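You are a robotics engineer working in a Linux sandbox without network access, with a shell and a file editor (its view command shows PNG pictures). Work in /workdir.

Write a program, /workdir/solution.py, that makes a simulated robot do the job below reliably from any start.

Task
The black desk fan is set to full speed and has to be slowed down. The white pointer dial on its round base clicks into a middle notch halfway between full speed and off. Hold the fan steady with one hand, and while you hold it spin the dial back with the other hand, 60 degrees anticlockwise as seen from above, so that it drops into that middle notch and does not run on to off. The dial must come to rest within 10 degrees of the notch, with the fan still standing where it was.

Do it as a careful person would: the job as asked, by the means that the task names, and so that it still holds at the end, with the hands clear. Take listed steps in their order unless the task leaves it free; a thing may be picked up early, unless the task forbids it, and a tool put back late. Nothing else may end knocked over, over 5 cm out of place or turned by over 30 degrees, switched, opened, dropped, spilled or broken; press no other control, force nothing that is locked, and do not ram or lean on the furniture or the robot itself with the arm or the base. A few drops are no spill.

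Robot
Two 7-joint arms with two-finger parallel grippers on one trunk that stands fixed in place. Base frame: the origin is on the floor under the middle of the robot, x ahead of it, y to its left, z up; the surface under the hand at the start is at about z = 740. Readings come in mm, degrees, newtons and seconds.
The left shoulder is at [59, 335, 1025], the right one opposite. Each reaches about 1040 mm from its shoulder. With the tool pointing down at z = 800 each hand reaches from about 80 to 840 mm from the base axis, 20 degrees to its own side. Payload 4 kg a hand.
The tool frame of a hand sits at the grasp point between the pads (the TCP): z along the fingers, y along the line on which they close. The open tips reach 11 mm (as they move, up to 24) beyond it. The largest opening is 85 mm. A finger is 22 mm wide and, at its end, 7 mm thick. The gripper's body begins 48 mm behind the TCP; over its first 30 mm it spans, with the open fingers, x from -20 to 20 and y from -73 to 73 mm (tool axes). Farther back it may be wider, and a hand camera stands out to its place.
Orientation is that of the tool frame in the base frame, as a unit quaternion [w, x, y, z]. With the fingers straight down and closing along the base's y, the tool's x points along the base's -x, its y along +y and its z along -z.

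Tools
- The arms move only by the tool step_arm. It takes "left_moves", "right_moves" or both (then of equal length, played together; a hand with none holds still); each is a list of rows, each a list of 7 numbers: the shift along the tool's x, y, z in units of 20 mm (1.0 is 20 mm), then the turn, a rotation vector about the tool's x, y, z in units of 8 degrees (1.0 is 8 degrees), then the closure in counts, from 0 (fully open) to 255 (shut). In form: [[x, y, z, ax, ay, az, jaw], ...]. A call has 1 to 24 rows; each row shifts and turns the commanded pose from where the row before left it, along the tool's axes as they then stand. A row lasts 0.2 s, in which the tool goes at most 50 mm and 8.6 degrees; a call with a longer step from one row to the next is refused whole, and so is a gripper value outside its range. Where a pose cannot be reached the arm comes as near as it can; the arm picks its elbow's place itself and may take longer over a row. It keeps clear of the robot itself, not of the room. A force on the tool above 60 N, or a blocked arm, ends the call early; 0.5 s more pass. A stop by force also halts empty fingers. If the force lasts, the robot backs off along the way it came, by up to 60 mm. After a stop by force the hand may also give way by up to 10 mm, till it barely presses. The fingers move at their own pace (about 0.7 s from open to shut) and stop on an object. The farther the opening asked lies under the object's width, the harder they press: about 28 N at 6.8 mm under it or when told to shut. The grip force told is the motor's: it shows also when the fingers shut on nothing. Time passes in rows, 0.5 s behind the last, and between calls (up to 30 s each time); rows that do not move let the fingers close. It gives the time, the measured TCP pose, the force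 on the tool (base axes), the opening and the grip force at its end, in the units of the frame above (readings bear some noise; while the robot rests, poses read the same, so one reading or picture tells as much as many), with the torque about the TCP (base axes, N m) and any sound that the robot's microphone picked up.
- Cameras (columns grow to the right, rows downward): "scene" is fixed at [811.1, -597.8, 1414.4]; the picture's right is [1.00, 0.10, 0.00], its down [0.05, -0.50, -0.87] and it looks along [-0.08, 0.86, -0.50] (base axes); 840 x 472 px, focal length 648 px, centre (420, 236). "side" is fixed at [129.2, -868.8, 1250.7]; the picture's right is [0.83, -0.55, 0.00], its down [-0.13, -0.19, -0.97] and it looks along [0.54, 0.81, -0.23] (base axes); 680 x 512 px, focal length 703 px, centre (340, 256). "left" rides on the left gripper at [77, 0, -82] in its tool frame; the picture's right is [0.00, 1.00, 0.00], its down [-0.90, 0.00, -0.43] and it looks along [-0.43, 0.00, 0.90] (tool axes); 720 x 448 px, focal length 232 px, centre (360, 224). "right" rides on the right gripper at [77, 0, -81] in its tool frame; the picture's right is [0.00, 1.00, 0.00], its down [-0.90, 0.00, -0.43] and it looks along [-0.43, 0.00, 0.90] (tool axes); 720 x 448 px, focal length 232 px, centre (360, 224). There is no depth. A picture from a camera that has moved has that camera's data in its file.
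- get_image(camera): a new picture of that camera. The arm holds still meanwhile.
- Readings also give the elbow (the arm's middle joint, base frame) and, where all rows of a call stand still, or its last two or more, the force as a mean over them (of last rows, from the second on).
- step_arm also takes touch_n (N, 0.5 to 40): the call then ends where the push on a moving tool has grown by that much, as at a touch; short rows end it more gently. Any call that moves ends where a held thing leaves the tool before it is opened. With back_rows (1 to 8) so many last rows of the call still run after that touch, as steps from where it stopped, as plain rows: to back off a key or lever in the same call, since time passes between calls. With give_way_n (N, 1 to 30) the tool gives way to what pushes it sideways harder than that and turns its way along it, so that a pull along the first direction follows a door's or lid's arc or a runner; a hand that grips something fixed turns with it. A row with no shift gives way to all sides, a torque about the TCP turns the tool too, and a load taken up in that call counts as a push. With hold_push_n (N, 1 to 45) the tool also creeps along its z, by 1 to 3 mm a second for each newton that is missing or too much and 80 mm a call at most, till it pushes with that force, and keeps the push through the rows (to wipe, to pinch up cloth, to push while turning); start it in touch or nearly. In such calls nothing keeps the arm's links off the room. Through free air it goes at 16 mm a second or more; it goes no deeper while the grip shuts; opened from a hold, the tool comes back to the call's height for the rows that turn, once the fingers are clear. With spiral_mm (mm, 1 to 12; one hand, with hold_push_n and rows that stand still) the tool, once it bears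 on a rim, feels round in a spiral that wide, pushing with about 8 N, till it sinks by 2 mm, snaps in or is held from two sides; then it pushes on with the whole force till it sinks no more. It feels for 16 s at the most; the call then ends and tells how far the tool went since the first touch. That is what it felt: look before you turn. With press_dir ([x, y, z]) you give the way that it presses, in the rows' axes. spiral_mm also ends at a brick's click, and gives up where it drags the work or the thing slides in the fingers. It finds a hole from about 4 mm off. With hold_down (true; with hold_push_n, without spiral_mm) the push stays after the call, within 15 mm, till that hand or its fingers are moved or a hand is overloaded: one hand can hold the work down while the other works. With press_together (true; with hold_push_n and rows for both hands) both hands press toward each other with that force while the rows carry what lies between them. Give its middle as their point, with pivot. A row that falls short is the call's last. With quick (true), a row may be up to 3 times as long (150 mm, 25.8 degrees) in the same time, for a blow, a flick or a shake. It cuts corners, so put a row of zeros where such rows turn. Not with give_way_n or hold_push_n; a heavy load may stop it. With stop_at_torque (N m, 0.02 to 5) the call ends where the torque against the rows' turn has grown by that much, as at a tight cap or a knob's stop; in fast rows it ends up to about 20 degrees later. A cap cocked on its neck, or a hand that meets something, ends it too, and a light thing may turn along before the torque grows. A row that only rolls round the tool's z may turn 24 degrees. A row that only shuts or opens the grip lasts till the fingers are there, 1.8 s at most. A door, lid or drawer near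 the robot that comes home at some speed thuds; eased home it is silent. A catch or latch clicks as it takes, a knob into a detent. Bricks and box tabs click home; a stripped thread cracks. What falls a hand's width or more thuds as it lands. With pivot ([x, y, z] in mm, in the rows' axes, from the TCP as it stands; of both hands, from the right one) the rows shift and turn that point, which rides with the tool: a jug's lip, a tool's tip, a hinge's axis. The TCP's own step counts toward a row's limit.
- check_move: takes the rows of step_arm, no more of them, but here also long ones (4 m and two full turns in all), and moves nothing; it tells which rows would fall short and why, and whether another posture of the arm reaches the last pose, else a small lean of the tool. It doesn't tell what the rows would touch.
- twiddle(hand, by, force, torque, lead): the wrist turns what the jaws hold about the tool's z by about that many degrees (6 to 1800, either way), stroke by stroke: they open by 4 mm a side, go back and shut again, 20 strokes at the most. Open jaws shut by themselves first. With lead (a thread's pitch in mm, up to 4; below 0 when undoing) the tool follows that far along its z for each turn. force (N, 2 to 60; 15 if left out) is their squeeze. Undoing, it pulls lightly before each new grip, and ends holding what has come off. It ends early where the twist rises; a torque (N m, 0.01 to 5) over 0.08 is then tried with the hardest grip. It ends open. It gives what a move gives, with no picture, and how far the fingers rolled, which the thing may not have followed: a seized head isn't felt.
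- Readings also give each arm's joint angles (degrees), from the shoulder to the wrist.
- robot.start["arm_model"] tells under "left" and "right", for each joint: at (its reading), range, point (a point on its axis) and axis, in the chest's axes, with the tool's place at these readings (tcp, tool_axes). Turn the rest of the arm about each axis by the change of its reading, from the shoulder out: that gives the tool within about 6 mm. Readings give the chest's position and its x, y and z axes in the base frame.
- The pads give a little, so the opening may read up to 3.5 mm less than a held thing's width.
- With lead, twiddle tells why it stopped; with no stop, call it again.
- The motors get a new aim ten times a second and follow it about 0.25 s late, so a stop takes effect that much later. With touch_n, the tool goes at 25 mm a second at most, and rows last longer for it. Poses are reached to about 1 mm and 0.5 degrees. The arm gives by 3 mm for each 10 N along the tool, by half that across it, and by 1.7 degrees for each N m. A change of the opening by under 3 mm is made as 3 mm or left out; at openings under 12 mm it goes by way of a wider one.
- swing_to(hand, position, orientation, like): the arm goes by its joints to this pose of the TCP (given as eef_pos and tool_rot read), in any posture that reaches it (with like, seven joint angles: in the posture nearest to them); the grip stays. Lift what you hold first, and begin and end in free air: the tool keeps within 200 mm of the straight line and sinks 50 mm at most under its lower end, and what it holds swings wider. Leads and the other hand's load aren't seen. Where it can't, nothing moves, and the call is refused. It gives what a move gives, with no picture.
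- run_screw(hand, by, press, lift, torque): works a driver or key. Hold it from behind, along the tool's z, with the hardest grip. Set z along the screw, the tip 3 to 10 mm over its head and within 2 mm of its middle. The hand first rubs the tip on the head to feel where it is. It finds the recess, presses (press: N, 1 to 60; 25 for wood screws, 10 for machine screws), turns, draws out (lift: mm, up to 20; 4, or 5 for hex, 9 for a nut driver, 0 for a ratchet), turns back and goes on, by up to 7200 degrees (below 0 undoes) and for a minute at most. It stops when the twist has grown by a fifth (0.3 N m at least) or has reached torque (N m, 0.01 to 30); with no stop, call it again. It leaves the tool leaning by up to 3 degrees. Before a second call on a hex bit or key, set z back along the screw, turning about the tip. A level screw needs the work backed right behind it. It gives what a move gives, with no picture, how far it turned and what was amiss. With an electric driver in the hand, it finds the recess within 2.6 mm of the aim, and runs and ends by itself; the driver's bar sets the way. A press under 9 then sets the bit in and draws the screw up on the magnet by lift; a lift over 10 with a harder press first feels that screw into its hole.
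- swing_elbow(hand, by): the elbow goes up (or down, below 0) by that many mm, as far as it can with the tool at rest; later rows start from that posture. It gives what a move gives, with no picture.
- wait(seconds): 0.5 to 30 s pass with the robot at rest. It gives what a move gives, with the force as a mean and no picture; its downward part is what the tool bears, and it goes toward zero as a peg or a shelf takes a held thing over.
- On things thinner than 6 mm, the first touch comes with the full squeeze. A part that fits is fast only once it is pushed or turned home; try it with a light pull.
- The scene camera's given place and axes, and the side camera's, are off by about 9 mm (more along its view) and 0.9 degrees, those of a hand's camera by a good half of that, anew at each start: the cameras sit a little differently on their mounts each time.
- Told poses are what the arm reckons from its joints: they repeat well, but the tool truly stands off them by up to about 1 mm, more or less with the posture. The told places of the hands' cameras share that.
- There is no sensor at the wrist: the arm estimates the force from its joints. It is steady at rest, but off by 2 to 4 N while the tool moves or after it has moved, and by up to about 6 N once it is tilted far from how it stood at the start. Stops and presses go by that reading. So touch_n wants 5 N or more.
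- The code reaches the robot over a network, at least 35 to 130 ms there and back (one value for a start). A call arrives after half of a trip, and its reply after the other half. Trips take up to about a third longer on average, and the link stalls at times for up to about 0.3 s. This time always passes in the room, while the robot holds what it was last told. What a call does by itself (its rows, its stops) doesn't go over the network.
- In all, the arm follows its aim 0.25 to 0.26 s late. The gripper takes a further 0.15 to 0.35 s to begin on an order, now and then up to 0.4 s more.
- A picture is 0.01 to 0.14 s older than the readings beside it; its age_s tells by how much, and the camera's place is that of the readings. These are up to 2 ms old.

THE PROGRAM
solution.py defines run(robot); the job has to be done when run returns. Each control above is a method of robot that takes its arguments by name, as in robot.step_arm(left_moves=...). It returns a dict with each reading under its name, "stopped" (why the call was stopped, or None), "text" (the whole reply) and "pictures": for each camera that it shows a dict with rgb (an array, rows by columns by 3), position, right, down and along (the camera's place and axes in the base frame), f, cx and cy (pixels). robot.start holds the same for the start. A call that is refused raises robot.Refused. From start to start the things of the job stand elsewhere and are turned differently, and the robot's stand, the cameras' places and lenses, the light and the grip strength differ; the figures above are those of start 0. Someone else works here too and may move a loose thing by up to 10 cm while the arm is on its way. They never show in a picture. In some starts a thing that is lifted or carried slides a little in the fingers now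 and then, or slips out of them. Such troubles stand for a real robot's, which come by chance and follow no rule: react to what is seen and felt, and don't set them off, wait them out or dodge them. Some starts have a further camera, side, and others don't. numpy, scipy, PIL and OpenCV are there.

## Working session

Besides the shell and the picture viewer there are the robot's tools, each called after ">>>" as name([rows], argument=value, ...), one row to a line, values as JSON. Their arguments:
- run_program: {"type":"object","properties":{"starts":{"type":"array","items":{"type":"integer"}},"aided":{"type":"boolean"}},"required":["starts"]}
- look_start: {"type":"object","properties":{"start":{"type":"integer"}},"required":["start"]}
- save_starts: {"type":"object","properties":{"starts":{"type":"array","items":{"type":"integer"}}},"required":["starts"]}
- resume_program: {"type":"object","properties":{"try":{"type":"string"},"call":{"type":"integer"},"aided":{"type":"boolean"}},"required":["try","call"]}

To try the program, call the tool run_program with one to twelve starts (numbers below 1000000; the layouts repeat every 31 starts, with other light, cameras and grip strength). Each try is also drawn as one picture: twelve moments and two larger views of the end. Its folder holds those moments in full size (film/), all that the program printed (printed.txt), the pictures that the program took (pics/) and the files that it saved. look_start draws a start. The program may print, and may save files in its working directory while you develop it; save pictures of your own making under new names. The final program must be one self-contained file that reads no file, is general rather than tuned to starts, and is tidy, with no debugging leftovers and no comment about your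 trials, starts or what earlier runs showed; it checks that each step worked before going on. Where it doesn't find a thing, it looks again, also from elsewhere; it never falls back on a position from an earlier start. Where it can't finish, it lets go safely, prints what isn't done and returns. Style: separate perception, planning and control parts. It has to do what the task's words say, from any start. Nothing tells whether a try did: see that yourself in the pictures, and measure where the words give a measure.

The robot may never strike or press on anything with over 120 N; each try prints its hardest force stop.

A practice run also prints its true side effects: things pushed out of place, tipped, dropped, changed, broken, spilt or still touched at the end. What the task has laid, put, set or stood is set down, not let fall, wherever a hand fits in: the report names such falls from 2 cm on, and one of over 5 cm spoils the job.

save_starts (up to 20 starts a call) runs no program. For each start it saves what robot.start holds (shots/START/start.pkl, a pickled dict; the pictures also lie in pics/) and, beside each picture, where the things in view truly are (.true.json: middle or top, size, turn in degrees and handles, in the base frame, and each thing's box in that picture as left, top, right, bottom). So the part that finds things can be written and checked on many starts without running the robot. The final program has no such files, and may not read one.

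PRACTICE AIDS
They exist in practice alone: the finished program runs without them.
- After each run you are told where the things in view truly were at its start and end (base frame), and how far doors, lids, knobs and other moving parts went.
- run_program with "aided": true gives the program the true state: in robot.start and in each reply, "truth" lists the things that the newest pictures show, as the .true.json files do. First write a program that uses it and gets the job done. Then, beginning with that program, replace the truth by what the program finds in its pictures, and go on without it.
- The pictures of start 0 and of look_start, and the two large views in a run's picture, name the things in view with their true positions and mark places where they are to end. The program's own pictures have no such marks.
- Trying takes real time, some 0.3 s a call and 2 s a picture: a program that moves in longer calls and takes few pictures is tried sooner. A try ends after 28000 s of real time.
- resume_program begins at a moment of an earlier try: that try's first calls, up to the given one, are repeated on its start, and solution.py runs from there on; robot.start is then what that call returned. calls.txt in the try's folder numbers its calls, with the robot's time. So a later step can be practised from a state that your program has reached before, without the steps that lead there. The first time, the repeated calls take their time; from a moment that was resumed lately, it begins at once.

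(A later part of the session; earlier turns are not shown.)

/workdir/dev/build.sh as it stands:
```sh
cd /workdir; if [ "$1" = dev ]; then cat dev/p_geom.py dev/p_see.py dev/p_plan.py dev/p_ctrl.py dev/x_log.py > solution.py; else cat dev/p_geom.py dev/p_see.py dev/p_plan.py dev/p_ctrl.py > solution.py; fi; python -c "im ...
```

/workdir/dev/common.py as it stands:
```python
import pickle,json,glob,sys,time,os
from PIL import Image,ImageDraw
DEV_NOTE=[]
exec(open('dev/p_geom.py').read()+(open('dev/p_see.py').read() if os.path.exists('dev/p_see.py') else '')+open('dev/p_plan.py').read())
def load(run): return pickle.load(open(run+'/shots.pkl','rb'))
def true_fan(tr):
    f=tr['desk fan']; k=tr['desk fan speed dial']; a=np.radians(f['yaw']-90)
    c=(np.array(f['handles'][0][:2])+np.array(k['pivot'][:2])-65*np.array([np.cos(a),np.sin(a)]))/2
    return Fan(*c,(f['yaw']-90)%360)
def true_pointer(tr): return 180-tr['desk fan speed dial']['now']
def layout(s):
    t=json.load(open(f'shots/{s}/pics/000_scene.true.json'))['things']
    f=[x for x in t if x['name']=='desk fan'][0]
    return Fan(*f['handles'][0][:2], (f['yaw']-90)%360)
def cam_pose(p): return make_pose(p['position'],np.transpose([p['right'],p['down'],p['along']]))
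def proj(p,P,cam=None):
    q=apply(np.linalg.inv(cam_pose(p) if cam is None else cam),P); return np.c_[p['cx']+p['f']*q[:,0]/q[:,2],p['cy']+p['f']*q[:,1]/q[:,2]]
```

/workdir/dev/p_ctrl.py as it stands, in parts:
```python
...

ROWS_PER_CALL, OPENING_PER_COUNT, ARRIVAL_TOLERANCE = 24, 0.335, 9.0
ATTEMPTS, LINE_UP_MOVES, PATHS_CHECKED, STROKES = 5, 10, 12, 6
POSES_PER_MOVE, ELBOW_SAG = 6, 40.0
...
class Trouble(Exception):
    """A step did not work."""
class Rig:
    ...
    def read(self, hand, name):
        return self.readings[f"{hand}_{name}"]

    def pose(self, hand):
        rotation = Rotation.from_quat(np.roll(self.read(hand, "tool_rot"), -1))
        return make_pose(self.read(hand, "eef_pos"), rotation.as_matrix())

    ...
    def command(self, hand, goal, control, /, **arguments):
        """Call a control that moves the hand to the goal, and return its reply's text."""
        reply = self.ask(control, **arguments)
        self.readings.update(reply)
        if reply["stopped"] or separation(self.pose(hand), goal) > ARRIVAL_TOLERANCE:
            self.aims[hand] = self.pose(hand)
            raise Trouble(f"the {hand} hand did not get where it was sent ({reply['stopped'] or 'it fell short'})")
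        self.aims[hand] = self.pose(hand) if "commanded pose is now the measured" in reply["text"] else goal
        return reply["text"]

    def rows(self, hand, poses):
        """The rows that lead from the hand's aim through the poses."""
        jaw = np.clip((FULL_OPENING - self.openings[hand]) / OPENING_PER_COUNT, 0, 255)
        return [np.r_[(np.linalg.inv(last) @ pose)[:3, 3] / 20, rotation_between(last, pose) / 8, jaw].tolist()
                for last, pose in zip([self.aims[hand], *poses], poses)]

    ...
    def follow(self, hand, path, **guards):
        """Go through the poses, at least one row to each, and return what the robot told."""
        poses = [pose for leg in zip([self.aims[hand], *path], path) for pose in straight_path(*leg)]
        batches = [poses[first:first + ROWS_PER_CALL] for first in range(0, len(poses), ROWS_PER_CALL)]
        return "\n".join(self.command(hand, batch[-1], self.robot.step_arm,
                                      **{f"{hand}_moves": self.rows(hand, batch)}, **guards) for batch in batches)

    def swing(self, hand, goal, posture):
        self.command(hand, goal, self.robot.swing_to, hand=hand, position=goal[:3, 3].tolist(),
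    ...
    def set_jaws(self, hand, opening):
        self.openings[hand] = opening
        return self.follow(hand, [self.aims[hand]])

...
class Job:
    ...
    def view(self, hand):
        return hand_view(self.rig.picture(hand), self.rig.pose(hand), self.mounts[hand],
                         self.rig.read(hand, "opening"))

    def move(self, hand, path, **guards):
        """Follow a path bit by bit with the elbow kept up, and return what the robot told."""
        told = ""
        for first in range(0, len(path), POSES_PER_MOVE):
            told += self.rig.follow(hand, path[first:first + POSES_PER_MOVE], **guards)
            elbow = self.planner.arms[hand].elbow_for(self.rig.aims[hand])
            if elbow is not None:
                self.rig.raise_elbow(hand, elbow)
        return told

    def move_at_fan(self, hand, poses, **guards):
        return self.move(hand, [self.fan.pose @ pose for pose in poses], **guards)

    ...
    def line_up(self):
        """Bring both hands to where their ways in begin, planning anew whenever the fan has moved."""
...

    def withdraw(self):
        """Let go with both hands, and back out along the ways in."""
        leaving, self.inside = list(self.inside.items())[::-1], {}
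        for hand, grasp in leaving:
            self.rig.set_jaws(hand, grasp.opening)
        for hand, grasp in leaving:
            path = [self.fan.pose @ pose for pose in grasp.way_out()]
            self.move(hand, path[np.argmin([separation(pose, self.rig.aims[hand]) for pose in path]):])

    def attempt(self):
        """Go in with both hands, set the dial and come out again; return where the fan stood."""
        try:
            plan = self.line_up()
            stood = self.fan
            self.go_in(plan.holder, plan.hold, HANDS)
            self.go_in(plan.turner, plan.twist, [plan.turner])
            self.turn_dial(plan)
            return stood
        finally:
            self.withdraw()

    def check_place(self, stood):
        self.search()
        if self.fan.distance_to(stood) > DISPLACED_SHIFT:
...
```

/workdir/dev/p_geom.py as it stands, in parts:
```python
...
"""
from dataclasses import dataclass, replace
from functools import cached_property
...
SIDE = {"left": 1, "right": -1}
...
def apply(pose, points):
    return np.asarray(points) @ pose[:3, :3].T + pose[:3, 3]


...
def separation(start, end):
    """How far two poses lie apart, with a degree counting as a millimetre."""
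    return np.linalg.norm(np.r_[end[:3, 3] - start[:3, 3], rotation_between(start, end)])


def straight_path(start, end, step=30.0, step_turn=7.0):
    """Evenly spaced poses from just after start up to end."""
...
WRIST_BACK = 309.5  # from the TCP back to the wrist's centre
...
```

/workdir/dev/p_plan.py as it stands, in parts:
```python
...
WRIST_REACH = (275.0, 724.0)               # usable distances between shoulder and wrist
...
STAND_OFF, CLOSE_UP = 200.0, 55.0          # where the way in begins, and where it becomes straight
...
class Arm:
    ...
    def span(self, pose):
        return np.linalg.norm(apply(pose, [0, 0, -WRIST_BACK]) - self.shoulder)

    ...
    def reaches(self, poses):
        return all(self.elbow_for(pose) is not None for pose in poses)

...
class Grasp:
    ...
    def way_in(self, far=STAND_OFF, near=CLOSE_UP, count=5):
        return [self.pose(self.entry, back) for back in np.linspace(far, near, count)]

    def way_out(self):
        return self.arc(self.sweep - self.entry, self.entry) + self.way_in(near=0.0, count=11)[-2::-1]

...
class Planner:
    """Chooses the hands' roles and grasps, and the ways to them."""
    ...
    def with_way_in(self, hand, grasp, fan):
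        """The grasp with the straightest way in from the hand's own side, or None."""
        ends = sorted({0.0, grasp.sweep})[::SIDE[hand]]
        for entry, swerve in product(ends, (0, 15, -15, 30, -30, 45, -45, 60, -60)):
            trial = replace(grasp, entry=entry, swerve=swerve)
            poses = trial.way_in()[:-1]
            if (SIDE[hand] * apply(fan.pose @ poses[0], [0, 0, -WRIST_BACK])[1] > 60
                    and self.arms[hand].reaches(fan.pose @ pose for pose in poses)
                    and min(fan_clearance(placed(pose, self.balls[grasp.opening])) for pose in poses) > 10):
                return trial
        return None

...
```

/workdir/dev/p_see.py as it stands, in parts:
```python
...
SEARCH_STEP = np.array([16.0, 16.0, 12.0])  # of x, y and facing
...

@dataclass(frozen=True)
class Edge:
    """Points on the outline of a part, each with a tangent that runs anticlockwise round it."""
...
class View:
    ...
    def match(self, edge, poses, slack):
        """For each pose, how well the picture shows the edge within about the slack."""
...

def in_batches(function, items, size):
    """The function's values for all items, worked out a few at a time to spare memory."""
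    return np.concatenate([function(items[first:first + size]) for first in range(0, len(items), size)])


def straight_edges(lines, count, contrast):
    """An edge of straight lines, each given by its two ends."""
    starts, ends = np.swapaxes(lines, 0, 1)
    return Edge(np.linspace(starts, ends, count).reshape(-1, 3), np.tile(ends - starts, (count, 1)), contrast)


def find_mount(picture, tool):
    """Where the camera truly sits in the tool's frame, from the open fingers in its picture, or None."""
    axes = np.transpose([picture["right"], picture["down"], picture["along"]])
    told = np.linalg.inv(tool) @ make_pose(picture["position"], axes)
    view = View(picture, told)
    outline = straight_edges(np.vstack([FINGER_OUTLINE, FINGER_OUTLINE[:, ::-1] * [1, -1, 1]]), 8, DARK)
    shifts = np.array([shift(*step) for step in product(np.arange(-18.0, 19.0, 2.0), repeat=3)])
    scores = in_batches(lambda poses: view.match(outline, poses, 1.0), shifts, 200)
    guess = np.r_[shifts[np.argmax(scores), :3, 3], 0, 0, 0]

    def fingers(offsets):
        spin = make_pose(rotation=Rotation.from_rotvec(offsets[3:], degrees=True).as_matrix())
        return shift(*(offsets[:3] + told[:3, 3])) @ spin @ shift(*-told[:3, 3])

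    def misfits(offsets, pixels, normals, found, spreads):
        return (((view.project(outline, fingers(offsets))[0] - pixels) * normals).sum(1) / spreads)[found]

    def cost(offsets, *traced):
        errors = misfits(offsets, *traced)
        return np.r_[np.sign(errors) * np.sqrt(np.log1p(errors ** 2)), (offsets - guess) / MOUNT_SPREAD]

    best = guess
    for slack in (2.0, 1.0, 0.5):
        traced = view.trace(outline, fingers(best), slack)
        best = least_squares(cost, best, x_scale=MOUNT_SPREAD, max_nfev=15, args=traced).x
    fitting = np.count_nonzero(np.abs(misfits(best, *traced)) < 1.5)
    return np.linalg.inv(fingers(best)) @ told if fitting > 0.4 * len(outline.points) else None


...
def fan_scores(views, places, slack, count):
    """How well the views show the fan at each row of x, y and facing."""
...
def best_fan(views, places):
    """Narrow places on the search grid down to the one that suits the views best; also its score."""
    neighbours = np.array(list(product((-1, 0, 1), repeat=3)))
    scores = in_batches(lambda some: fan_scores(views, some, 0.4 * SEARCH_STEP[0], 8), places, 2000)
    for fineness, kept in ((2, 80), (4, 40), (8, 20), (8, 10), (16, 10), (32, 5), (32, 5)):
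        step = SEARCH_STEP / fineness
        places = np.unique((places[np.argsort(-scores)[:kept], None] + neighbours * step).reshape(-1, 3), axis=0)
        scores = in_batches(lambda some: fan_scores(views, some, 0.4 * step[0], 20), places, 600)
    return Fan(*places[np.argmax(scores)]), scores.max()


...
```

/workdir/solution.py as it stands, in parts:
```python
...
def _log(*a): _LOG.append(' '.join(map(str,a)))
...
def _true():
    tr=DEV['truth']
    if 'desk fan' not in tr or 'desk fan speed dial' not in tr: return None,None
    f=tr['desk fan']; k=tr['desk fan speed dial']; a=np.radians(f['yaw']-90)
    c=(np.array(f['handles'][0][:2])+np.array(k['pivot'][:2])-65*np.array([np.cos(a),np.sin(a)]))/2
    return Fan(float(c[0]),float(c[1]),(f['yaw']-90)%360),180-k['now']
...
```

>>> run_program(starts=[60,61,62,63,65,66,70,72,74,78], aided=true)

```text
start 60: the program ran to its end; ended at 152 s after 87 calls; force stops 0; side effects: none; picture: runs/014_start60/film.png
truly, at the start (base frame, mm): desk fan middle [586.0, 72.0, 939.0], turned -28.0 degrees; desk fan speed dial middle [553.0, 10.0, 787.0], turned to 120.0 degrees (shut 0.0, open 120.0); desk fan vanes middle [567.0, 36.0, 1005.0], turned to 48155.8 degrees (shut 0.0, open 180.0); dusty fan vane middle [403.0, -380.0, 742.0], turned -92.0 degrees; rust-spotted fan vane middle [539.0, -380.0, 742.0], turned -89.0 degrees
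truly, at the end (base frame, mm): desk fan middle [586.0, 72.0, 939.0], turned -28.0 degrees; desk fan speed dial middle [553.0, 11.0, 787.0], turned to 59.9 degrees (shut 0.0, open 120.0); rust-spotted fan vane middle [539.0, -380.0, 742.0], turned -89.0 degrees; dusty fan vane middle [403.0, -380.0, 742.0], turned -92.0 degrees; plain brown fan vane middle [660.0, -380.0, 742.0], turned -90.0 degrees; desk fan vanes middle [566.0, 36.0, 1005.0], turned to 662217.1 degrees (shut 0.0, open 180.0); desk fan cord middle [813.0, -75.0, 798.0]; desk fan plug middle [937.0, -180.0, 930.0], turned -90.0 degrees
truly, parts that move: desk fan speed dial turns from 0 (shut) to 120 (open) degrees: 120 at the start, 59.8 to 120 on the way, 59.9 at the end; desk fan vanes turns from 0 (shut) to 180 (open) degrees: 48155.8 at the start, 48155.8 to 662217 on the way, 662217 at the end
FAKE (583.0 68.0 242.2) -> (508.6 68.8 266.7) for 4 looks
Starting over: the fan did not stay where it was seen.
The dial is in the middle notch, the fan stands where it was, and the hands are clear.
lowest elbow 1060.0 plans 2 clicks 1

start 61: the program ran to its end; ended at 155 s after 97 calls; force stops 0; side effects: none; picture: runs/014_start61/film.png
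truly, at the start (base frame, mm): desk fan middle [714.0, 122.0, 939.0], turned -39.0 degrees; desk fan speed dial middle [670.0, 67.0, 787.0], turned to 120.0 degrees (shut 0.0, open 120.0); desk fan vanes middle [688.0, 89.0, 1005.0], turned to 46005.9 degrees (shut 0.0, open 180.0); dusty fan vane middle [403.0, -330.0, 742.0], turned -92.0 degrees; rust-spotted fan vane middle [539.0, -330.0, 742.0], turned -89.0 degrees; plain brown fan vane middle [660.0, -330.0, 742.0], turned -90.0 degrees
truly, at the end (base frame, mm): desk fan middle [713.0, 123.0, 939.0], turned -39.0 degrees; desk fan speed dial middle [668.0, 69.0, 787.0], turned to 60.0 degrees (shut 0.0, open 120.0); plain brown fan vane middle [660.0, -330.0, 742.0], turned -90.0 degrees; rust-spotted fan vane middle [539.0, -330.0, 742.0], turned -89.0 degrees; desk fan cord middle [889.0, -30.0, 782.0]; desk fan vanes middle [686.0, 91.0, 1005.0], turned to 671704.1 degrees (shut 0.0, open 180.0); desk fan plug middle [937.0, -130.0, 930.0], turned -90.0 degrees; dusty fan vane middle [403.0, -330.0, 742.0], turned -92.0 degrees
truly, parts that move: desk fan speed dial turns from 0 (shut) to 120 (open) degrees: 120 at the start, 60 to 120 on the way, 60 at the end; desk fan vanes turns from 0 (shut) to 180 (open) degrees: 46005.9 at the start, 46005.9 to 671704 on the way, 671704 at the end
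FAKE (711.5 119.5 230.2) -> (745.2 81.5 236.2) for 3 looks
Starting over: the fan did not stay where it was seen.
Starting over: the left hand did not get where it was sent (it fell short).
The dial is in the middle notch, the fan stands where it was, and the hands are clear.
lowest elbow 963.0 plans 3 clicks 1

start 62: the program ran to its end; ended at 134 s after 81 calls; force stops 0; side effects: none; picture: runs/014_start62/film.png
truly, at the start (base frame, mm): desk fan middle [838.0, 65.0, 939.0], turned -121.0 degrees; desk fan speed dial middle [778.0, 100.0, 787.0], turned to 120.0 degrees (shut 0.0, open 120.0); dusty fan vane middle [453.0, -380.0, 742.0], turned -92.0 degrees; rust-spotted fan vane middle [589.0, -380.0, 742.0], turned -89.0 degrees; plain brown fan vane middle [710.0, -380.0, 742.0], turned -90.0 degrees; desk fan vanes middle [802.0, 86.0, 1005.0], turned to 47523.5 degrees (shut 0.0, open 180.0); desk fan cord middle [902.0, -114.0, 778.0]
truly, at the end (base frame, mm): desk fan middle [838.0, 65.0, 939.0], turned -120.0 degrees; desk fan speed dial middle [777.0, 100.0, 787.0], turned to 60.2 degrees (shut 0.0, open 120.0); desk fan cord middle [902.0, -114.0, 778.0]; desk fan plug middle [987.0, -180.0, 930.0], turned -90.0 degrees; desk fan vanes middle [802.0, 86.0, 1005.0], turned to 578498.0 degrees (shut 0.0, open 180.0); plain brown fan vane middle [710.0, -380.0, 742.0], turned -90.0 degrees; rust-spotted fan vane middle [589.0, -380.0, 742.0], turned -89.0 degrees; dusty fan vane middle [453.0, -380.0, 742.0], turned -92.0 degrees
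truly, parts that move: desk fan speed dial turns from 0 (shut) to 120 (open) degrees: 120 at the start, 60.2 to 120 on the way, 60.2 at the end; desk fan vanes turns from 0 (shut) to 180 (open) degrees: 47523.5 at the start, 47523.5 to 578498 on the way, 578498 at the end
FAKE (834.5 68.5 152.6) -> (888.6 51.7 156.7) for 3 looks
Starting over: the fan did not stay where it was seen.
The dial is in the middle notch, the fan stands where it was, and the hands are clear.
lowest elbow 1004.0 plans 2 clicks 1

start 63: the program ran to its end; ended at 128 s after 70 calls; force stops 0; side effects: none; picture: runs/014_start63/film.png
truly, at the start (base frame, mm): desk fan middle [792.0, 26.0, 939.0], turned -93.0 degrees; desk fan speed dial middle [722.0, 30.0, 787.0], turned to 120.0 degrees (shut 0.0, open 120.0); dusty fan vane middle [503.0, -380.0, 742.0], turned -92.0 degrees; rust-spotted fan vane middle [639.0, -380.0, 742.0], turned -89.0 degrees; desk fan vanes middle [750.0, 28.0, 1005.0], turned to 48408.7 degrees (shut 0.0, open 180.0); plain brown fan vane middle [760.0, -380.0, 742.0], turned -90.0 degrees
truly, at the end (base frame, mm): desk fan middle [792.0, 26.0, 939.0], turned -93.0 degrees; desk fan speed dial middle [722.0, 29.0, 787.0], turned to 59.9 degrees (shut 0.0, open 120.0); desk fan cord middle [926.0, -131.0, 780.0]; plain brown fan vane middle [760.0, -380.0, 742.0], turned -90.0 degrees; desk fan vanes middle [750.0, 28.0, 1005.0], turned to 548404.8 degrees (shut 0.0, open 180.0); rust-spotted fan vane middle [639.0, -380.0, 742.0], turned -89.0 degrees; desk fan plug middle [1037.0, -180.0, 930.0], turned -90.0 degrees; dusty fan vane middle [503.0, -380.0, 742.0], turned -92.0 degrees
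truly, parts that move: desk fan speed dial turns from 0 (shut) to 120 (open) degrees: 120 at the start, 59.4 to 120 on the way, 59.9 at the end; desk fan vanes turns from 0 (shut) to 180 (open) degrees: 48408.7 at the start, 48408.7 to 548405 on the way, 548405 at the end
FAKE (787.5 24.5 177.8) -> (865.1 -9.2 158.8) for 1 looks
The dial is in the middle notch, the fan stands where it was, and the hands are clear.
lowest elbow 988.0 plans 2 clicks 1

start 65: the program ran to its end; ended at 134 s after 73 calls; force stops 0; side effects: none; picture: runs/014_start65/film.png
truly, at the start (base frame, mm): desk fan middle [731.0, 101.0, 939.0], turned -79.0 degrees; desk fan speed dial middle [662.0, 87.0, 787.0], turned to 120.0 degrees (shut 0.0, open 120.0); desk fan vanes middle [690.0, 93.0, 1005.0], turned to 46554.0 degrees (shut 0.0, open 180.0); dusty fan vane middle [453.0, -380.0, 742.0], turned -92.0 degrees
truly, at the end (base frame, mm): desk fan middle [729.0, 101.0, 939.0], turned -79.0 degrees; desk fan speed dial middle [661.0, 87.0, 787.0], turned to 60.0 degrees (shut 0.0, open 120.0); desk fan vanes middle [689.0, 93.0, 1005.0], turned to 585446.3 degrees (shut 0.0, open 180.0); rust-spotted fan vane middle [589.0, -380.0, 742.0], turned -89.0 degrees; dusty fan vane middle [453.0, -380.0, 742.0], turned -92.0 degrees; desk fan cord middle [880.0, -90.0, 787.0]; plain brown fan vane middle [710.0, -380.0, 742.0], turned -90.0 degrees
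truly, parts that move: desk fan speed dial turns from 0 (shut) to 120 (open) degrees: 120 at the start, 58.2 to 120 on the way, 60 at the end; desk fan vanes turns from 0 (shut) to 180 (open) degrees: 46554 at the start, 46554 to 585446 on the way, 585446 at the end
FAKE (724.5 99.5 191.2) -> (693.1 42.9 195.0) for 2 looks
The dial is in the middle notch, the fan stands where it was, and the hands are clear.
lowest elbow 1009.0 plans 2 clicks 1

start 66: the program ran to its end; ended at 139 s after 81 calls; force stops 0; side effects: none; picture: runs/014_start66/film.png
truly, at the start (base frame, mm): desk fan middle [719.0, 172.0, 939.0], turned -6.0 degrees; desk fan speed dial middle [712.0, 102.0, 787.0], turned to 120.0 degrees (shut 0.0, open 120.0); desk fan vanes middle [714.0, 130.0, 1005.0], turned to 47397.1 degrees (shut 0.0, open 180.0); dusty fan vane middle [403.0, -330.0, 742.0], turned -92.0 degrees; rust-spotted fan vane middle [539.0, -330.0, 742.0], turned -89.0 degrees
truly, at the end (base frame, mm): desk fan middle [717.0, 171.0, 939.0], turned -5.0 degrees; desk fan speed dial middle [711.0, 101.0, 787.0], turned to 60.2 degrees (shut 0.0, open 120.0); desk fan cord middle [891.0, 21.0, 802.0]; desk fan plug middle [937.0, -130.0, 930.0], turned -90.0 degrees; plain brown fan vane middle [660.0, -330.0, 742.0], turned -90.0 degrees; desk fan vanes middle [714.0, 130.0, 1005.0], turned to 605878.1 degrees (shut 0.0, open 180.0); rust-spotted fan vane middle [539.0, -330.0, 742.0], turned -89.0 degrees; dusty fan vane middle [403.0, -330.0, 742.0], turned -92.0 degrees
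truly, parts that move: desk fan speed dial turns from 0 (shut) to 120 (open) degrees: 120 at the start, 60.2 to 120 on the way, 60.2 at the end; desk fan vanes turns from 0 (shut) to 180 (open) degrees: 47397.1 at the start, 47397.1 to 605878 on the way, 605878 at the end
FAKE (719.5 167.0 262.1) -> (655.3 201.7 273.8) for 3 looks
Starting over: the fan did not stay where it was seen.
The dial is in the middle notch, the fan stands where it was, and the hands are clear.
lowest elbow 1032.1 plans 2 clicks 1

start 70: the program ran to its end; ended at 132 s after 75 calls; force stops 0; side effects: none; picture: runs/014_start70/film.png
truly, at the start (base frame, mm): desk fan middle [780.0, 90.0, 939.0], turned 164.0 degrees; desk fan speed dial middle [799.0, 157.0, 787.0], turned to 120.0 degrees (shut 0.0, open 120.0); desk fan vanes middle [791.0, 130.0, 1005.0], turned to 45710.9 degrees (shut 0.0, open 180.0); dusty fan vane middle [403.0, -330.0, 742.0], turned -92.0 degrees; rust-spotted fan vane middle [539.0, -330.0, 742.0], turned -89.0 degrees; desk fan cord middle [799.0, -7.0, 818.0]; plain brown fan vane middle [660.0, -330.0, 742.0], turned -90.0 degrees
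truly, at the end (base frame, mm): desk fan middle [780.0, 90.0, 939.0], turned 164.0 degrees; desk fan speed dial middle [799.0, 157.0, 787.0], turned to 59.9 degrees (shut 0.0, open 120.0); desk fan cord middle [799.0, -7.0, 818.0]; desk fan vanes middle [791.0, 130.0, 1005.0], turned to 537528.5 degrees (shut 0.0, open 180.0); plain brown fan vane middle [660.0, -330.0, 742.0], turned -90.0 degrees; rust-spotted fan vane middle [539.0, -330.0, 742.0], turned -89.0 degrees; desk fan plug middle [937.0, -130.0, 930.0], turned -90.0 degrees; dusty fan vane middle [403.0, -330.0, 742.0], turned -92.0 degrees
truly, parts that move: desk fan speed dial turns from 0 (shut) to 120 (open) degrees: 120 at the start, 58.5 to 120 on the way, 59.9 at the end; desk fan vanes turns from 0 (shut) to 180 (open) degrees: 45710.9 at the start, 45710.9 to 537528 on the way, 537528 at the end
FAKE (782.0 95.0 75.0) -> (812.1 52.4 61.8) for 1 looks
The dial is in the middle notch, the fan stands where it was, and the hands are clear.
lowest elbow 1027.8 plans 2 clicks 1

start 72: the program ran to its end; ended at 140 s after 77 calls; force stops 0; side effects: none; picture: runs/014_start72/film.png
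truly, at the start (base frame, mm): desk fan middle [567.0, 19.0, 939.0], turned -62.0 degrees; desk fan speed dial middle [505.0, -13.0, 787.0], turned to 120.0 degrees (shut 0.0, open 120.0); desk fan vanes middle [531.0, 0.0, 1005.0], turned to 47565.7 degrees (shut 0.0, open 180.0); desk fan cord middle [771.0, -150.0, 812.0]; rust-spotted fan vane middle [539.0, -430.0, 742.0], turned -89.0 degrees; dusty fan vane middle [403.0, -430.0, 742.0], turned -92.0 degrees; plain brown fan vane middle [660.0, -430.0, 742.0], turned -90.0 degrees; desk fan plug middle [937.0, -230.0, 930.0], turned -90.0 degrees
truly, at the end (base frame, mm): desk fan middle [568.0, 19.0, 939.0], turned -62.0 degrees; desk fan speed dial middle [506.0, -13.0, 787.0], turned to 59.8 degrees (shut 0.0, open 120.0); rust-spotted fan vane middle [539.0, -430.0, 742.0], turned -89.0 degrees; dusty fan vane middle [403.0, -430.0, 742.0], turned -92.0 degrees; desk fan vanes middle [531.0, 0.0, 1005.0], turned to 580984.0 degrees (shut 0.0, open 180.0); plain brown fan vane middle [660.0, -430.0, 742.0], turned -90.0 degrees; desk fan cord middle [771.0, -150.0, 812.0]
truly, parts that move: desk fan speed dial turns from 0 (shut) to 120 (open) degrees: 120 at the start, 59.6 to 120 on the way, 59.8 at the end; desk fan vanes turns from 0 (shut) to 180 (open) degrees: 47565.7 at the start, 47565.7 to 580984 on the way, 580984 at the end
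FAKE (562.0 15.0 207.4) -> (636.6 38.2 198.6) for 2 looks
The dial is in the middle notch, the fan stands where it was, and the hands are clear.
lowest elbow 1027.8 plans 2 clicks 1

start 74: the program ran to its end; ended at 139 s after 74 calls; force stops 0; side effects: none; picture: runs/014_start74/film.png
truly, at the start (base frame, mm): desk fan middle [850.0, 101.0, 939.0], turned 5.0 degrees; desk fan speed dial middle [855.0, 31.0, 787.0], turned to 120.0 degrees (shut 0.0, open 120.0); dusty fan vane middle [453.0, -380.0, 742.0], turned -92.0 degrees; rust-spotted fan vane middle [589.0, -380.0, 742.0], turned -89.0 degrees; desk fan vanes middle [853.0, 59.0, 1005.0], turned to 49125.4 degrees (shut 0.0, open 180.0)
truly, at the end (base frame, mm): desk fan middle [849.0, 102.0, 939.0], turned 4.0 degrees; desk fan speed dial middle [854.0, 32.0, 787.0], turned to 60.1 degrees (shut 0.0, open 120.0); desk fan plug middle [987.0, -180.0, 930.0], turned -90.0 degrees; plain brown fan vane middle [710.0, -380.0, 742.0], turned -90.0 degrees; desk fan cord middle [984.0, -28.0, 808.0]; desk fan vanes middle [852.0, 60.0, 1005.0], turned to 573551.8 degrees (shut 0.0, open 180.0); rust-spotted fan vane middle [589.0, -380.0, 742.0], turned -89.0 degrees; dusty fan vane middle [453.0, -380.0, 742.0], turned -92.0 degrees
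truly, parts that move: desk fan speed dial turns from 0 (shut) to 120 (open) degrees: 120 at the start, 60.1 to 120 on the way, 60.1 at the end; desk fan vanes turns from 0 (shut) to 180 (open) degrees: 49125.4 at the start, 49125.4 to 573552 on the way, 573552 at the end
FAKE (850.5 95.0 274.1) -> (856.0 25.6 293.9) for 1 looks
The dial is in the middle notch, the fan stands where it was, and the hands are clear.
lowest elbow 1025.8 plans 2 clicks 1

start 78: the program ran to its end; ended at 139 s after 70 calls; force stops 0; side effects: none; picture: runs/014_start78/film.png
truly, at the start (base frame, mm): desk fan middle [798.0, 73.0, 939.0], turned -167.0 degrees; desk fan speed dial middle [782.0, 141.0, 787.0], turned to 120.0 degrees (shut 0.0, open 120.0); desk fan vanes middle [789.0, 114.0, 1005.0], turned to 47397.1 degrees (shut 0.0, open 180.0); dusty fan vane middle [453.0, -330.0, 742.0], turned -92.0 degrees; rust-spotted fan vane middle [589.0, -330.0, 742.0], turned -89.0 degrees
truly, at the end (base frame, mm): desk fan middle [799.0, 73.0, 939.0], turned -166.0 degrees; desk fan speed dial middle [782.0, 141.0, 787.0], turned to 60.0 degrees (shut 0.0, open 120.0); desk fan cord middle [835.0, -48.0, 806.0]; desk fan vanes middle [789.0, 114.0, 1005.0], turned to 583671.6 degrees (shut 0.0, open 180.0); plain brown fan vane middle [710.0, -330.0, 742.0], turned -90.0 degrees; rust-spotted fan vane middle [589.0, -330.0, 742.0], turned -89.0 degrees; desk fan plug middle [987.0, -130.0, 930.0], turned -90.0 degrees; dusty fan vane middle [453.0, -330.0, 742.0], turned -92.0 degrees
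truly, parts that move: desk fan speed dial turns from 0 (shut) to 120 (open) degrees: 120 at the start, 60 to 120 on the way, 60 at the end; desk fan vanes turns from 0 (shut) to 180 (open) degrees: 47397.1 at the start, 47397.1 to 583672 on the way, 583672 at the end
FAKE (796.5 76.0 103.1) -> (864.4 24.6 107.4) for 1 looks
The dial is in the middle notch, the fan stands where it was, and the hands are clear.
lowest elbow 1018.9 plans 2 clicks 1
```

```bash
cd /workdir; sed -n '7,62p' runs/014_start61/log.txt | cut -c1-330 | sed 's/ op [0-9. ]* q / q /; s/ F \[[^]]*\]//'; python dev/logsum.py 014 | cut -d' ' -f1,14-
```

```text
   SEE find_fan (711.5 119.5 230.2) true (711.0 117.8 231.0) 60.0 score 4.62 (711.5 119.5 230.2) 4.4s
   FAKE (745.2 81.5 236.2)
PLAN (745.2 81.5 236.2) left -108.0 0 90 -0.0 0 | -24.0 60 18 0
   CHECK left 15 True
45.2 travel left at [578 294 996] err [ 0.5 -0.7 -0. ] [-0.3  0.1 -0.1] q [-52  38 -31 117  98 -50 -32] el 1357  (711.0 117.8 231.0) 60.0
47.1 travel left at [612 250 893] err [-0.2 -0.3 -0.6] [ 0.1  0.  -0.1] q [-46  66 -32 114  84 -55  -1] el 1199  (711.0 117.8 231.0) 60.0
48.3 travel left at [614 248 875] err [ 0.2 -0.2 -0.4] [ 0.2 -0.  -0. ] q [-47  74 -32 110  87 -60   3] el 1142  (711.0 117.8 231.0) 60.0
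49.8 travel left at [614 247 875] err [ 0.2 -0.7 -0.1] [ 0.1 -0.  -0. ] q [-34  68 -14 111  81 -77   1] el 1180  (711.0 117.8 231.0) 60.0
   FAKE (745.2 81.5 236.2)
   CHECK right 18 True
53.3 travel right at [ 581 -262 1017] err [0.  0.4 0.1] [0.  0.  0.2] q [-44  38 -31  99 126 -59 -59] el 1359  (711.0 117.8 231.0) 60.0
55.5 travel right at [ 651 -194  894] err [ 0.   0.4 -0.7] [ 0.  -0.3  0.1] q [-31  62 -30  80 131 -60 -54] el 1225  (711.0 117.8 231.0) 60.0
57.2 travel right at [ 717 -186  843] err [0.2 0.4 0.5] [-0.1 -0.2  0. ] q [-20  82 -26  40 137 -84 -62] el 1085  (711.0 117.8 231.0) 60.0
   FAKE (745.2 81.5 236.2)
58.7 go_in_col left at [614 248 875] err [ 0.2 -0.4  0. ] [ 0.1 -0.  -0. ] q [-34  68 -14 111  81 -77   1] el 1180  (711.0 117.8 231.0) 60.0
62.6 go_in_col left at [657 193 842] err [-0.1  0.1 -0.3] [ 0.2 -0.  -0. ] q [-27  74 -17 104  74 -73   2] el 1141  (711.0 117.8 231.0) 60.0
   SEE track_fan None true (711.0 117.8 231.0) 60.0 score 3.85 (710.2 118.5 232.5) 0.7s
64.2 withdraw left at [657 193 842] err [-0.1 -0.  -0.2] [ 0.2 -0.  -0. ] q [-27  74 -17 104  74 -73   2] el 1142  (711.0 117.8 231.0) 60.0
65.8 withdraw left at [614 248 875] err [0.  0.2 0.3] [ 0.3 -0.   0. ] q [-34  68 -14 111  80 -77   1] el 1181  (711.0 117.8 231.0) 60.0
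   SEE track_fan None true (711.0 117.8 231.0) 60.0 score 4.40 (710.7 118.5 231.7) 0.5s
   SEE find_fan (710.5 118.0 231.8) true (711.0 117.8 231.0) 60.0 score 4.43 (710.5 118.0 231.8) 3.8s
PLAN (710.5 118.0 231.8) left -140.0 3 85 -0.0 0 | -16.0 60 18 0
   CHECK left 9 True
75.1 travel left at [680 290 871] err [ 0.2 -0.2 -0.3] [0.2 0.  0.1] q [-30  76  -8  65 107 -91 -39] el 1125  (711.0 117.8 231.0) 60.0
76.6 travel left at [704 330 871] err [0.5 0.4 0.1] [ 0.1 -0.   0.1] q [ -27   91   -8   24  111 -109  -62] el 1018  (711.0 117.8 231.0) 60.0
   SEE track_fan (711.0 118.5 228.4) true (711.0 117.8 231.0) 60.0 score 3.77 (711.0 118.5 228.4) 0.7s
   CHECK right 2 True
78.7 travel right at [ 691 -145  842] err [-0.1  0.4 -0. ] [ 0.1  0.  -0. ] q [-18  81 -28  46 139 -81 -60] el 1097  (711.0 117.8 231.0) 60.0
   SEE track_fan (710.5 119.0 229.1) true (711.0 117.8 231.0) 60.0 score 3.66 (710.5 119.0 229.1) 0.6s
80.3 go_in_col left at [704 330 870] err [ 0.3  0.2 -0.3] [0.1 0.  0. ] q [ -27   91   -8   24  111 -109  -62] el 1018  (711.0 117.8 231.0) 60.0
81.3 go_in_col left at [710 330 870] err [-2.3 68.9 32.7] [ 0.9  0.  -0. ] q [ -26   97   -8    8  109 -113  -72] el 971 ['left hand out of reach, approached as far as the arm can: row 1 (row 1: the arm is stretched; short by 4.0 mm and 1.0 degrees)'] (711.0 117.8 231.0) 60.0
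82.0 withdraw left at [710 330 871] err [0.1 0.3 0.4] [-0.1 -0.2  0.1] q [ -26   97   -8    8  109 -113  -72] el 972  (711.0 117.8 231.0) 60.0
83.0 withdraw left at [711 331 871] err [-2.5 -0.4  0.4] [ 0.9 -0.1  0.1] q [ -26   98   -9    6  109 -113  -73] el 963  (711.0 117.8 231.0) 60.0
   SEE track_fan (710.5 119.0 228.4) true (711.0 117.8 231.0) 60.0 score 3.64 (710.5 119.0 228.4) 0.8s
PLAN (710.5 119.0 228.4) left -108.0 0 90 -0.0 0 | -20.0 60 18 0
   CHECK left 9 True
90.2 travel left at [641 301 875] err [-2.  -1.1  1.2] [0.6 0.1 0.3] q [-34  72  -8  82 103 -87 -27] el 1158  (711.0 117.8 231.0) 60.0
91.4 travel left at [601 300 875] err [-2.2 -1.4  0.1] [0.8 0.1 0.2] q [-38  69  -9 101  95 -82 -11] el 1179  (711.0 117.8 231.0) 60.0
   SEE track_fan (710.5 118.5 231.8) true (711.0 117.8 231.0) 60.0 score 5.08 (710.5 118.5 231.8) 0.6s
   CHECK right 2 True
93.3 travel right at [ 661 -143  842] err [ 0.3  0.1 -0. ] [ 0.   0.1 -0.1] q [-24  74 -30  68 134 -66 -51] el 1144  (711.0 117.8 231.0) 60.0
   SEE track_fan (710.5 118.5 231.4) true (711.0 117.8 231.0) 60.0 score 5.13 (710.5 118.5 231.4) 0.6s
94.8 go_in_col left at [601 300 875] err [-2.  -1.7  0.2] [ 0.7 -0.   0.2] q [-38  68  -9 101  95 -82 -11] el 1180  (711.0 117.8 231.0) 60.0
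98.9 go_in_col left at [631 235 842] err [-1.2 -2.  -0.2] [0.8 0.1 0.2] q [-32  74 -14 102  85 -77  -3] el 1145  (711.0 117.8 231.0) 60.0
   SEE track_fan (710.5 119.0 231.8) true (711.0 117.8 231.0) 60.0 score 4.81 (710.5 119.0 231.8) 0.6s
103.5 go_in_col left at [673 173 830] err [-0.4 -1.6 -0.1] [0.3 0.2 0.2] q [-25  76 -18  97  78 -72  -3] el 1125  (711.0 117.8 231.0) 60.0
   SEE track_fan (710.5 118.5 231.8) true (711.0 117.8 231.0) 60.0 score 3.52 (710.5 118.5 231.8) 0.4s
107.0 go_in_col left at [704 128 830] err [-0.1 -0.8 -0.3] [0.5 0.1 0.1] q [-20  78 -20  92  74 -68  -4] el 1118  (711.0 117.8 231.0) 60.0
   SEE track_fan (710.0 119.0 231.8) true (711.0 117.8 231.0) 60.0 score 3.12 (710.0 119.0 231.8) 0.6s
109.1 go_in_dial right at [ 662 -143  842] err [0.5 0.2 0.1] [-0.3  0.1  0.1] q [-24  74 -30  68 133 -66 -51] el 1145  (711.0 117.8 231.0) 60.0
113.4 go_in_dial right at [674 -75 810] err [0.5 0.8 0.1] [-0.   0.1 -0.1] q [-16  79 -30  60 134 -66 -53] el 1105  (711.0 117.8 231.0) 60.0
   SEE track_fan (710.5 118.5 231.4) true (711.0 117.8 231.0) 60.0 score 3.22 (710.5 118.5 231.4) 0.3s
117.5 go_in_dial right at [671  -1 797] err [-0.4  0.2 -0.1] [-0.2  0.1  0. ] q [-10  81 -32  61 131 -58 -52] el 1096  (711.0 117.8 231.0) 60.0
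   SEE track_fan (710.5 118.0 231.4) true (711.0 117.8 231.0) 60.0 score 3.18 (710.5 118.0 231.4) 0.3s
120.9 go_in_dial right at [670  54 797] err [ 0.3  0.4 -0.2] [-0.1 -0.   0.1] q [ -6  82 -34  60 130 -54 -54] el 1090  (711.0 117.8 231.0) 60.0
   SEE track_fan (710.5 118.0 231.4) true (711.0 117.8 231.0) 60.0 score 2.60 (710.5 118.0 231.4) 0.2s
014_start60 2.23 none 2 ptr [-1.4, 0.1] moved [0. 0. 0.] Fmax 4 plans 2 mounts 2 checkfail 0
014_start61 2.33 none 2 ptr [1.4, 0.8] moved [2. 2. 0.] Fmax 6 plans 3 mounts 2 checkfail 0
014_start62 none 2 ptr [2.0, 0.7] moved [1. 0. 1.] Fmax 7 plans 2 mounts 2 checkfail 0
014_start63 2.4 none 1 ptr [-2.0, 1.6] moved [0. 0. 0.] Fmax 5 plans 2 mounts 2 checkfail 0
014_start65 2.27 none 1 ptr [-2.6, -0.5] moved [1. 0. 0.] Fmax 5 plans 2 mounts 2 checkfail 0
014_start66 none 2 ptr [-1.4, -1.7] moved [2. 1. 1.] Fmax 10 plans 2 mounts 2 checkfail 0
014_start70 ] minscore 2.66 none 1 ptr [-0.8, -1.7, -0.2] moved [0. 0. 0.] Fmax 8 plans 2 mounts 2 checkfail 0
014_start72 none 1 ptr [-0.1, -1.4, -0.8] moved [0. 0. 0.] Fmax 9 plans 2 mounts 2 checkfail 0
014_start74 2.5 none 1 ptr [-1.0, -0.2, 0.7] moved [1. 1. 1.] Fmax 6 plans 2 mounts 2 checkfail 0
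014_start78 none 1 ptr [-2.8, -1.2] moved [1. 0. 1.] Fmax 5 plans 2 mounts 2 checkfail 0
```

```bash
cd /workdir; python - <<'EOF'
p=open('dev/p_plan.py').read()
p=p.replace('''            trial = replace(grasp, entry=entry, swerve=swerve)
            poses = trial.way_in()[:-1]
            if (SIDE[hand] * apply(fan.pose @ poses[0], [0, 0, -WRIST_BACK])[1] > 60
                    and self.arms[hand].reaches(fan.pose @ pose for pose in poses)
''','''            trial = replace(grasp, entry=entry, swerve=swerve)
            poses = trial.way_in()[:-1]
            if (SIDE[hand] * apply(fan.pose @ poses[0], [0, 0, -WRIST_BACK])[1] > 60
                    and arm.span(fan.pose @ poses[0]) < WRIST_REACH[1] - 20
                    and arm.reaches(fan.pose @ pose for pose in poses)
''')
p=p.replace('''        ends = sorted({0.0, grasp.sweep})[::SIDE[hand]]
''','''        arm, ends = self.arms[hand], sorted({0.0, grasp.sweep})[::SIDE[hand]]
''')
open('dev/p_plan.py','w').write(p)
c=open('dev/p_ctrl.py').read()
c=c.replace('''ROWS_PER_CALL, OPENING_PER_COUNT, ARRIVAL_TOLERANCE = 24, 0.335, 9.0
''','''ROWS_PER_CALL, OPENING_PER_COUNT = 24, 0.335
DRIFT_TOLERANCE, ARRIVAL_TOLERANCE = 2.5, 9.0
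''')
c=c.replace('''        if reply["stopped"] or separation(self.pose(hand), goal) > ARRIVAL_TOLERANCE:
            self.aims[hand] = self.pose(hand)
            raise Trouble(f"the {hand} hand did not get where it was sent ({reply['stopped'] or 'it fell short'})")
        self.aims[hand] = self.pose(hand) if "commanded pose is now the measured" in reply["text"] else goal
        return reply["text"]
''','''        self.aims[hand] = self.pose(hand)
        miss = separation(self.aims[hand], goal)
        if reply["stopped"] or miss > ARRIVAL_TOLERANCE:
            raise Trouble(f"the {hand} hand did not get where it was sent ({reply['stopped'] or 'it fell short'})")
        drifted = miss > DRIFT_TOLERANCE and self.openings[hand] > 0
        if not drifted and "commanded pose is now the measured" not in reply["text"]:
            self.aims[hand] = goal
''')
c=c.replace('''"""Call a control that moves the hand to the goal, and return its reply's text."""''','''"""Call a control that moves the hand to the goal, and check that it got there."""''')
c=c.replace('''        """Go through the poses, at least one row to each, and return what the robot told."""
        poses = [pose for leg in zip([self.aims[hand], *path], path) for pose in straight_path(*leg)]
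        batches = [poses[first:first + ROWS_PER_CALL] for first in range(0, len(poses), ROWS_PER_CALL)]
        return "\\n".join(self.command(hand, batch[-1], self.robot.step_arm,
                                      **{f"{hand}_moves": self.rows(hand, batch)}, **guards) for batch in batches)
''','''        """Go through the poses, at least one row to each."""
        poses = [pose for leg in zip([self.aims[hand], *path], path) for pose in straight_path(*leg)]
        for batch in batches(poses, ROWS_PER_CALL):
            self.command(hand, batch[-1], self.robot.step_arm, **{f"{hand}_moves": self.rows(hand, batch)}, **guards)
''')
c=c.replace("        return self.follow(hand, [self.aims[hand]])","        self.follow(hand, [self.aims[hand]])")
c=c.replace('''        """Follow a path bit by bit with the elbow kept up, and return what the robot told."""
        told = ""
        for first in range(0, len(path), POSES_PER_MOVE):
            told += self.rig.follow(hand, path[first:first + POSES_PER_MOVE], **guards)
''','''        """Follow a path bit by bit, with the elbow kept up."""
        for poses in batches(path, POSES_PER_MOVE):
            self.rig.follow(hand, poses, **guards)
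''')
c=c.replace("        return told\n","")
c=c.replace("        return self.move(hand, [self.fan.pose @ pose for pose in poses], **guards)","        self.move(hand, [self.fan.pose @ pose for pose in poses], **guards)")
a=c.index('    def withdraw'); b=c.index('    def attempt')
c=c[:a]+'''    def withdraw(self):
        """Let go, of the dial first, and back the hands out along their ways in."""
        leaving = list(self.inside.items())[::-1]
        for hand, grasp in leaving:
            self.rig.set_jaws(hand, grasp.opening)
        for hand, grasp in leaving:
            path = [self.fan.pose @ pose for pose in grasp.way_out()]
            with suppress(Trouble):
                self.move(hand, path[np.argmin([separation(pose, self.rig.aims[hand]) for pose in path]):])
            if separation(self.rig.pose(hand), path[-1]) < STAND_OFF / 2:
                del self.inside[hand]
        if self.inside:
            raise Trouble("the hands did not get clear of the fan")

'''+c[b:]
c=c.replace('''        try:
            plan = self.line_up()
''','''        self.withdraw()
        try:
            plan = self.line_up()
''')
open('dev/p_ctrl.py','w').write(c)
g=open('dev/p_geom.py').read()
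g=g.replace("from dataclasses import","from contextlib import suppress\nfrom dataclasses import")
g=g.replace('''@dataclass(frozen=True)
class Fan:''','''def batches(items, size):
    return [items[first:first + size] for first in range(0, len(items), size)]


@dataclass(frozen=True)
class Fan:''')
open('dev/p_geom.py','w').write(g)
s=open('dev/p_see.py').read()
a=s.index('def in_batches'); b=s.index('def straight_edges')
s=s[:a]+s[b:]
s=s.replace("in_batches(lambda poses: view.match(outline, poses, 1.0), shifts, 200)","np.concatenate([view.match(outline, poses, 1.0) for poses in batches(shifts, 200)])")
s=s.replace("in_batches(lambda some: fan_scores(views, some, 0.4 * SEARCH_STEP[0], 8), places, 2000)","np.concatenate([fan_scores(views, some, 0.4 * SEARCH_STEP[0], 8) for some in batches(places, 2000)])")
s=s.replace("in_batches(lambda some: fan_scores(views, some, 0.4 * step[0], 20), places, 600)","np.concatenate([fan_scores(views, some, 0.4 * step[0], 20) for some in batches(places, 600)])")
open('dev/p_see.py','w').write(s)
EOF
cat > dev/t_plan3.py <<'EOF'
exec(open('dev/common.py').read())
d=pickle.load(open('shots/0/start.pkl','rb')); P=Planner(d); part=int(sys.argv[1]); rng=np.random.default_rng(part)
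for s in list(range(31))[part::2]:
    f=layout(s); p=P.plan(f); o=[]
    for k in range(3):
        b=rng.uniform(0,6.283); r=rng.uniform(40,100); g=Fan(f.x+r*np.cos(b),f.y+r*np.sin(b),f.facing+rng.uniform(-25,25)); q=P.plan(g)
        o.append('%.0f'%q.merit if q else 'NONE(%.0f %.0f %.0f)'%(g.x,g.y,g.facing))
    print(s,p.holder,p.hold.bearing,p.hold.swerve,p.twist.bearing,p.twist.sweep,p.twist.swerve,'%.0f'%p.merit,o,flush=True)
EOF
export OMP_NUM_THREADS=1; python dev/t_plan3.py 0 > /tmp/p0 & python dev/t_plan3.py 1 > /tmp/p1; wait; cat /tmp/p0 /tmp/p1
```

```text
0 right 104.0 0 -44.0 60 0 16 ['21', '-3', '18']
2 right 104.0 0 -44.0 60 0 18 ['21', '10', '13']
4 left -164.0 15 -52.0 60 0 20 ['21', '16', '16']
6 left -164.0 0 -64.0 60 0 17 ['14', '22', '21']
8 right 140.0 0 32.0 32 15 13 ['20', '11', '13']
10 left -136.0 0 28.0 32 0 14 ['21', '22', '16']
12 left -160.0 0 -60.0 32 0 13 ['15', '15', '19']
14 right 88.0 0 -52.0 60 0 7 ['11', '5', '5']
16 right 132.0 0 0.0 60 15 19 ['20', '21', '18']
18 left -176.0 0 -64.0 32 0 13 ['12', '13', '3']
20 left -104.0 15 -16.0 60 0 17 ['-0', '20', '18']
22 right 140.0 0 20.0 32 0 15 ['11', '12', '22']
24 left -172.0 0 -52.0 32 0 16 ['9', '16', '9']
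26 left -108.0 0 -20.0 60 0 22 ['8', '20', '22']
28 left -104.0 15 -16.0 60 0 17 ['1', '19', '11']
30 left -108.0 0 -20.0 60 0 22 ['22', '21', '22']
1 right 84.0 0 -60.0 60 0 5 ['18', '1', '1']
3 left -100.0 15 -16.0 60 0 15 ['10', '12', '17']
5 right 116.0 0 -36.0 60 0 21 ['20', '18', '20']
7 left -180.0 0 -52.0 32 0 15 ['7', '15', '6']
9 left -108.0 0 -20.0 32 0 16 ['11', '8', '17']
11 left -172.0 0 -52.0 60 0 21 ['21', '17', '17']
13 right 88.0 0 -52.0 60 0 8 ['9', '5', '4']
15 right 92.0 0 -52.0 60 0 13 ['20', '1', '9']
17 left -144.0 0 -60.0 32 0 12 ['5', 'NONE(985 105 283)', '5']
19 right 108.0 0 -44.0 60 0 20 ['21', '13', '21']
21 left -164.0 15 -52.0 60 0 21 ['22', '20', '19']
23 right 88.0 0 -52.0 60 0 7 ['11', '1', '18']
25 right 128.0 0 8.0 32 0 17 ['13', '17', '17']
27 right 152.0 0 52.0 32 0 5 ['9', '14', '5']
29 left -164.0 0 -44.0 60 0 22 ['22', '22', '22']
```

```bash
cd /workdir; cat > dev/x_fake2.py <<'EOF'

# ---- injected faults ----
_FAKE=dict(n={})
def _inject(name,rule):
    fn=globals()[name]
    def w(*a):
        k=_FAKE['n'][name]=_FAKE['n'].get(name,0)+1
        r=fn(*a); q=rule(k,r)
        if q is not r: _log('   FAULT',name,k,q)
        return q
    globals()[name]=w
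_run2=run
def run(robot):
    t={x['name']:x for x in robot.start['truth']}; y=t['desk fan']['yaw']
    mode={-28:'nofind',-62:'nofind',-121:'noptr',5:'over',164:'lost',-93:'nomount',-6:'lostsearch',-167:'lost2'}.get(round(y),'none'); print('MODE',mode)
    if mode=='nofind': _inject('find_fan',lambda k,r:None if k<=(3 if y<-40 else 2) else r)
    if mode=='noptr': _inject('read_pointer',lambda k,r:None if k in(1,2,4,5) else r)
    if mode=='over': _inject('read_pointer',lambda k,r:r-20 if k==3 else r)
    if mode=='nomount': _inject('find_mount',lambda k,r:None if k in(1,2,4,5) else r)
    if mode=='lost': _inject('track_fan',lambda k,r:None if _FAKE['n'].get('read_pointer')==1 and 'x' not in _FAKE and _true()[1]>80 and not _FAKE.update(x=1) else r); _inject('read_pointer',lambda k,r:r)
    if mode=='lost2': _inject('track_fan',lambda k,r:None if _true()[1]>110 and 'x' not in _FAKE and not _FAKE.update(x=1) else r)
    if mode=='lostsearch': _inject('track_fan',lambda k,r:None if k in (2,3,4) else r); _inject('find_fan',lambda k,r:None if k in (2,3,4) else r)
    _run2(robot)
EOF
sh dev/build.sh dev; cat dev/x_fake2.py >> solution.py
```

```text
(no output)
```

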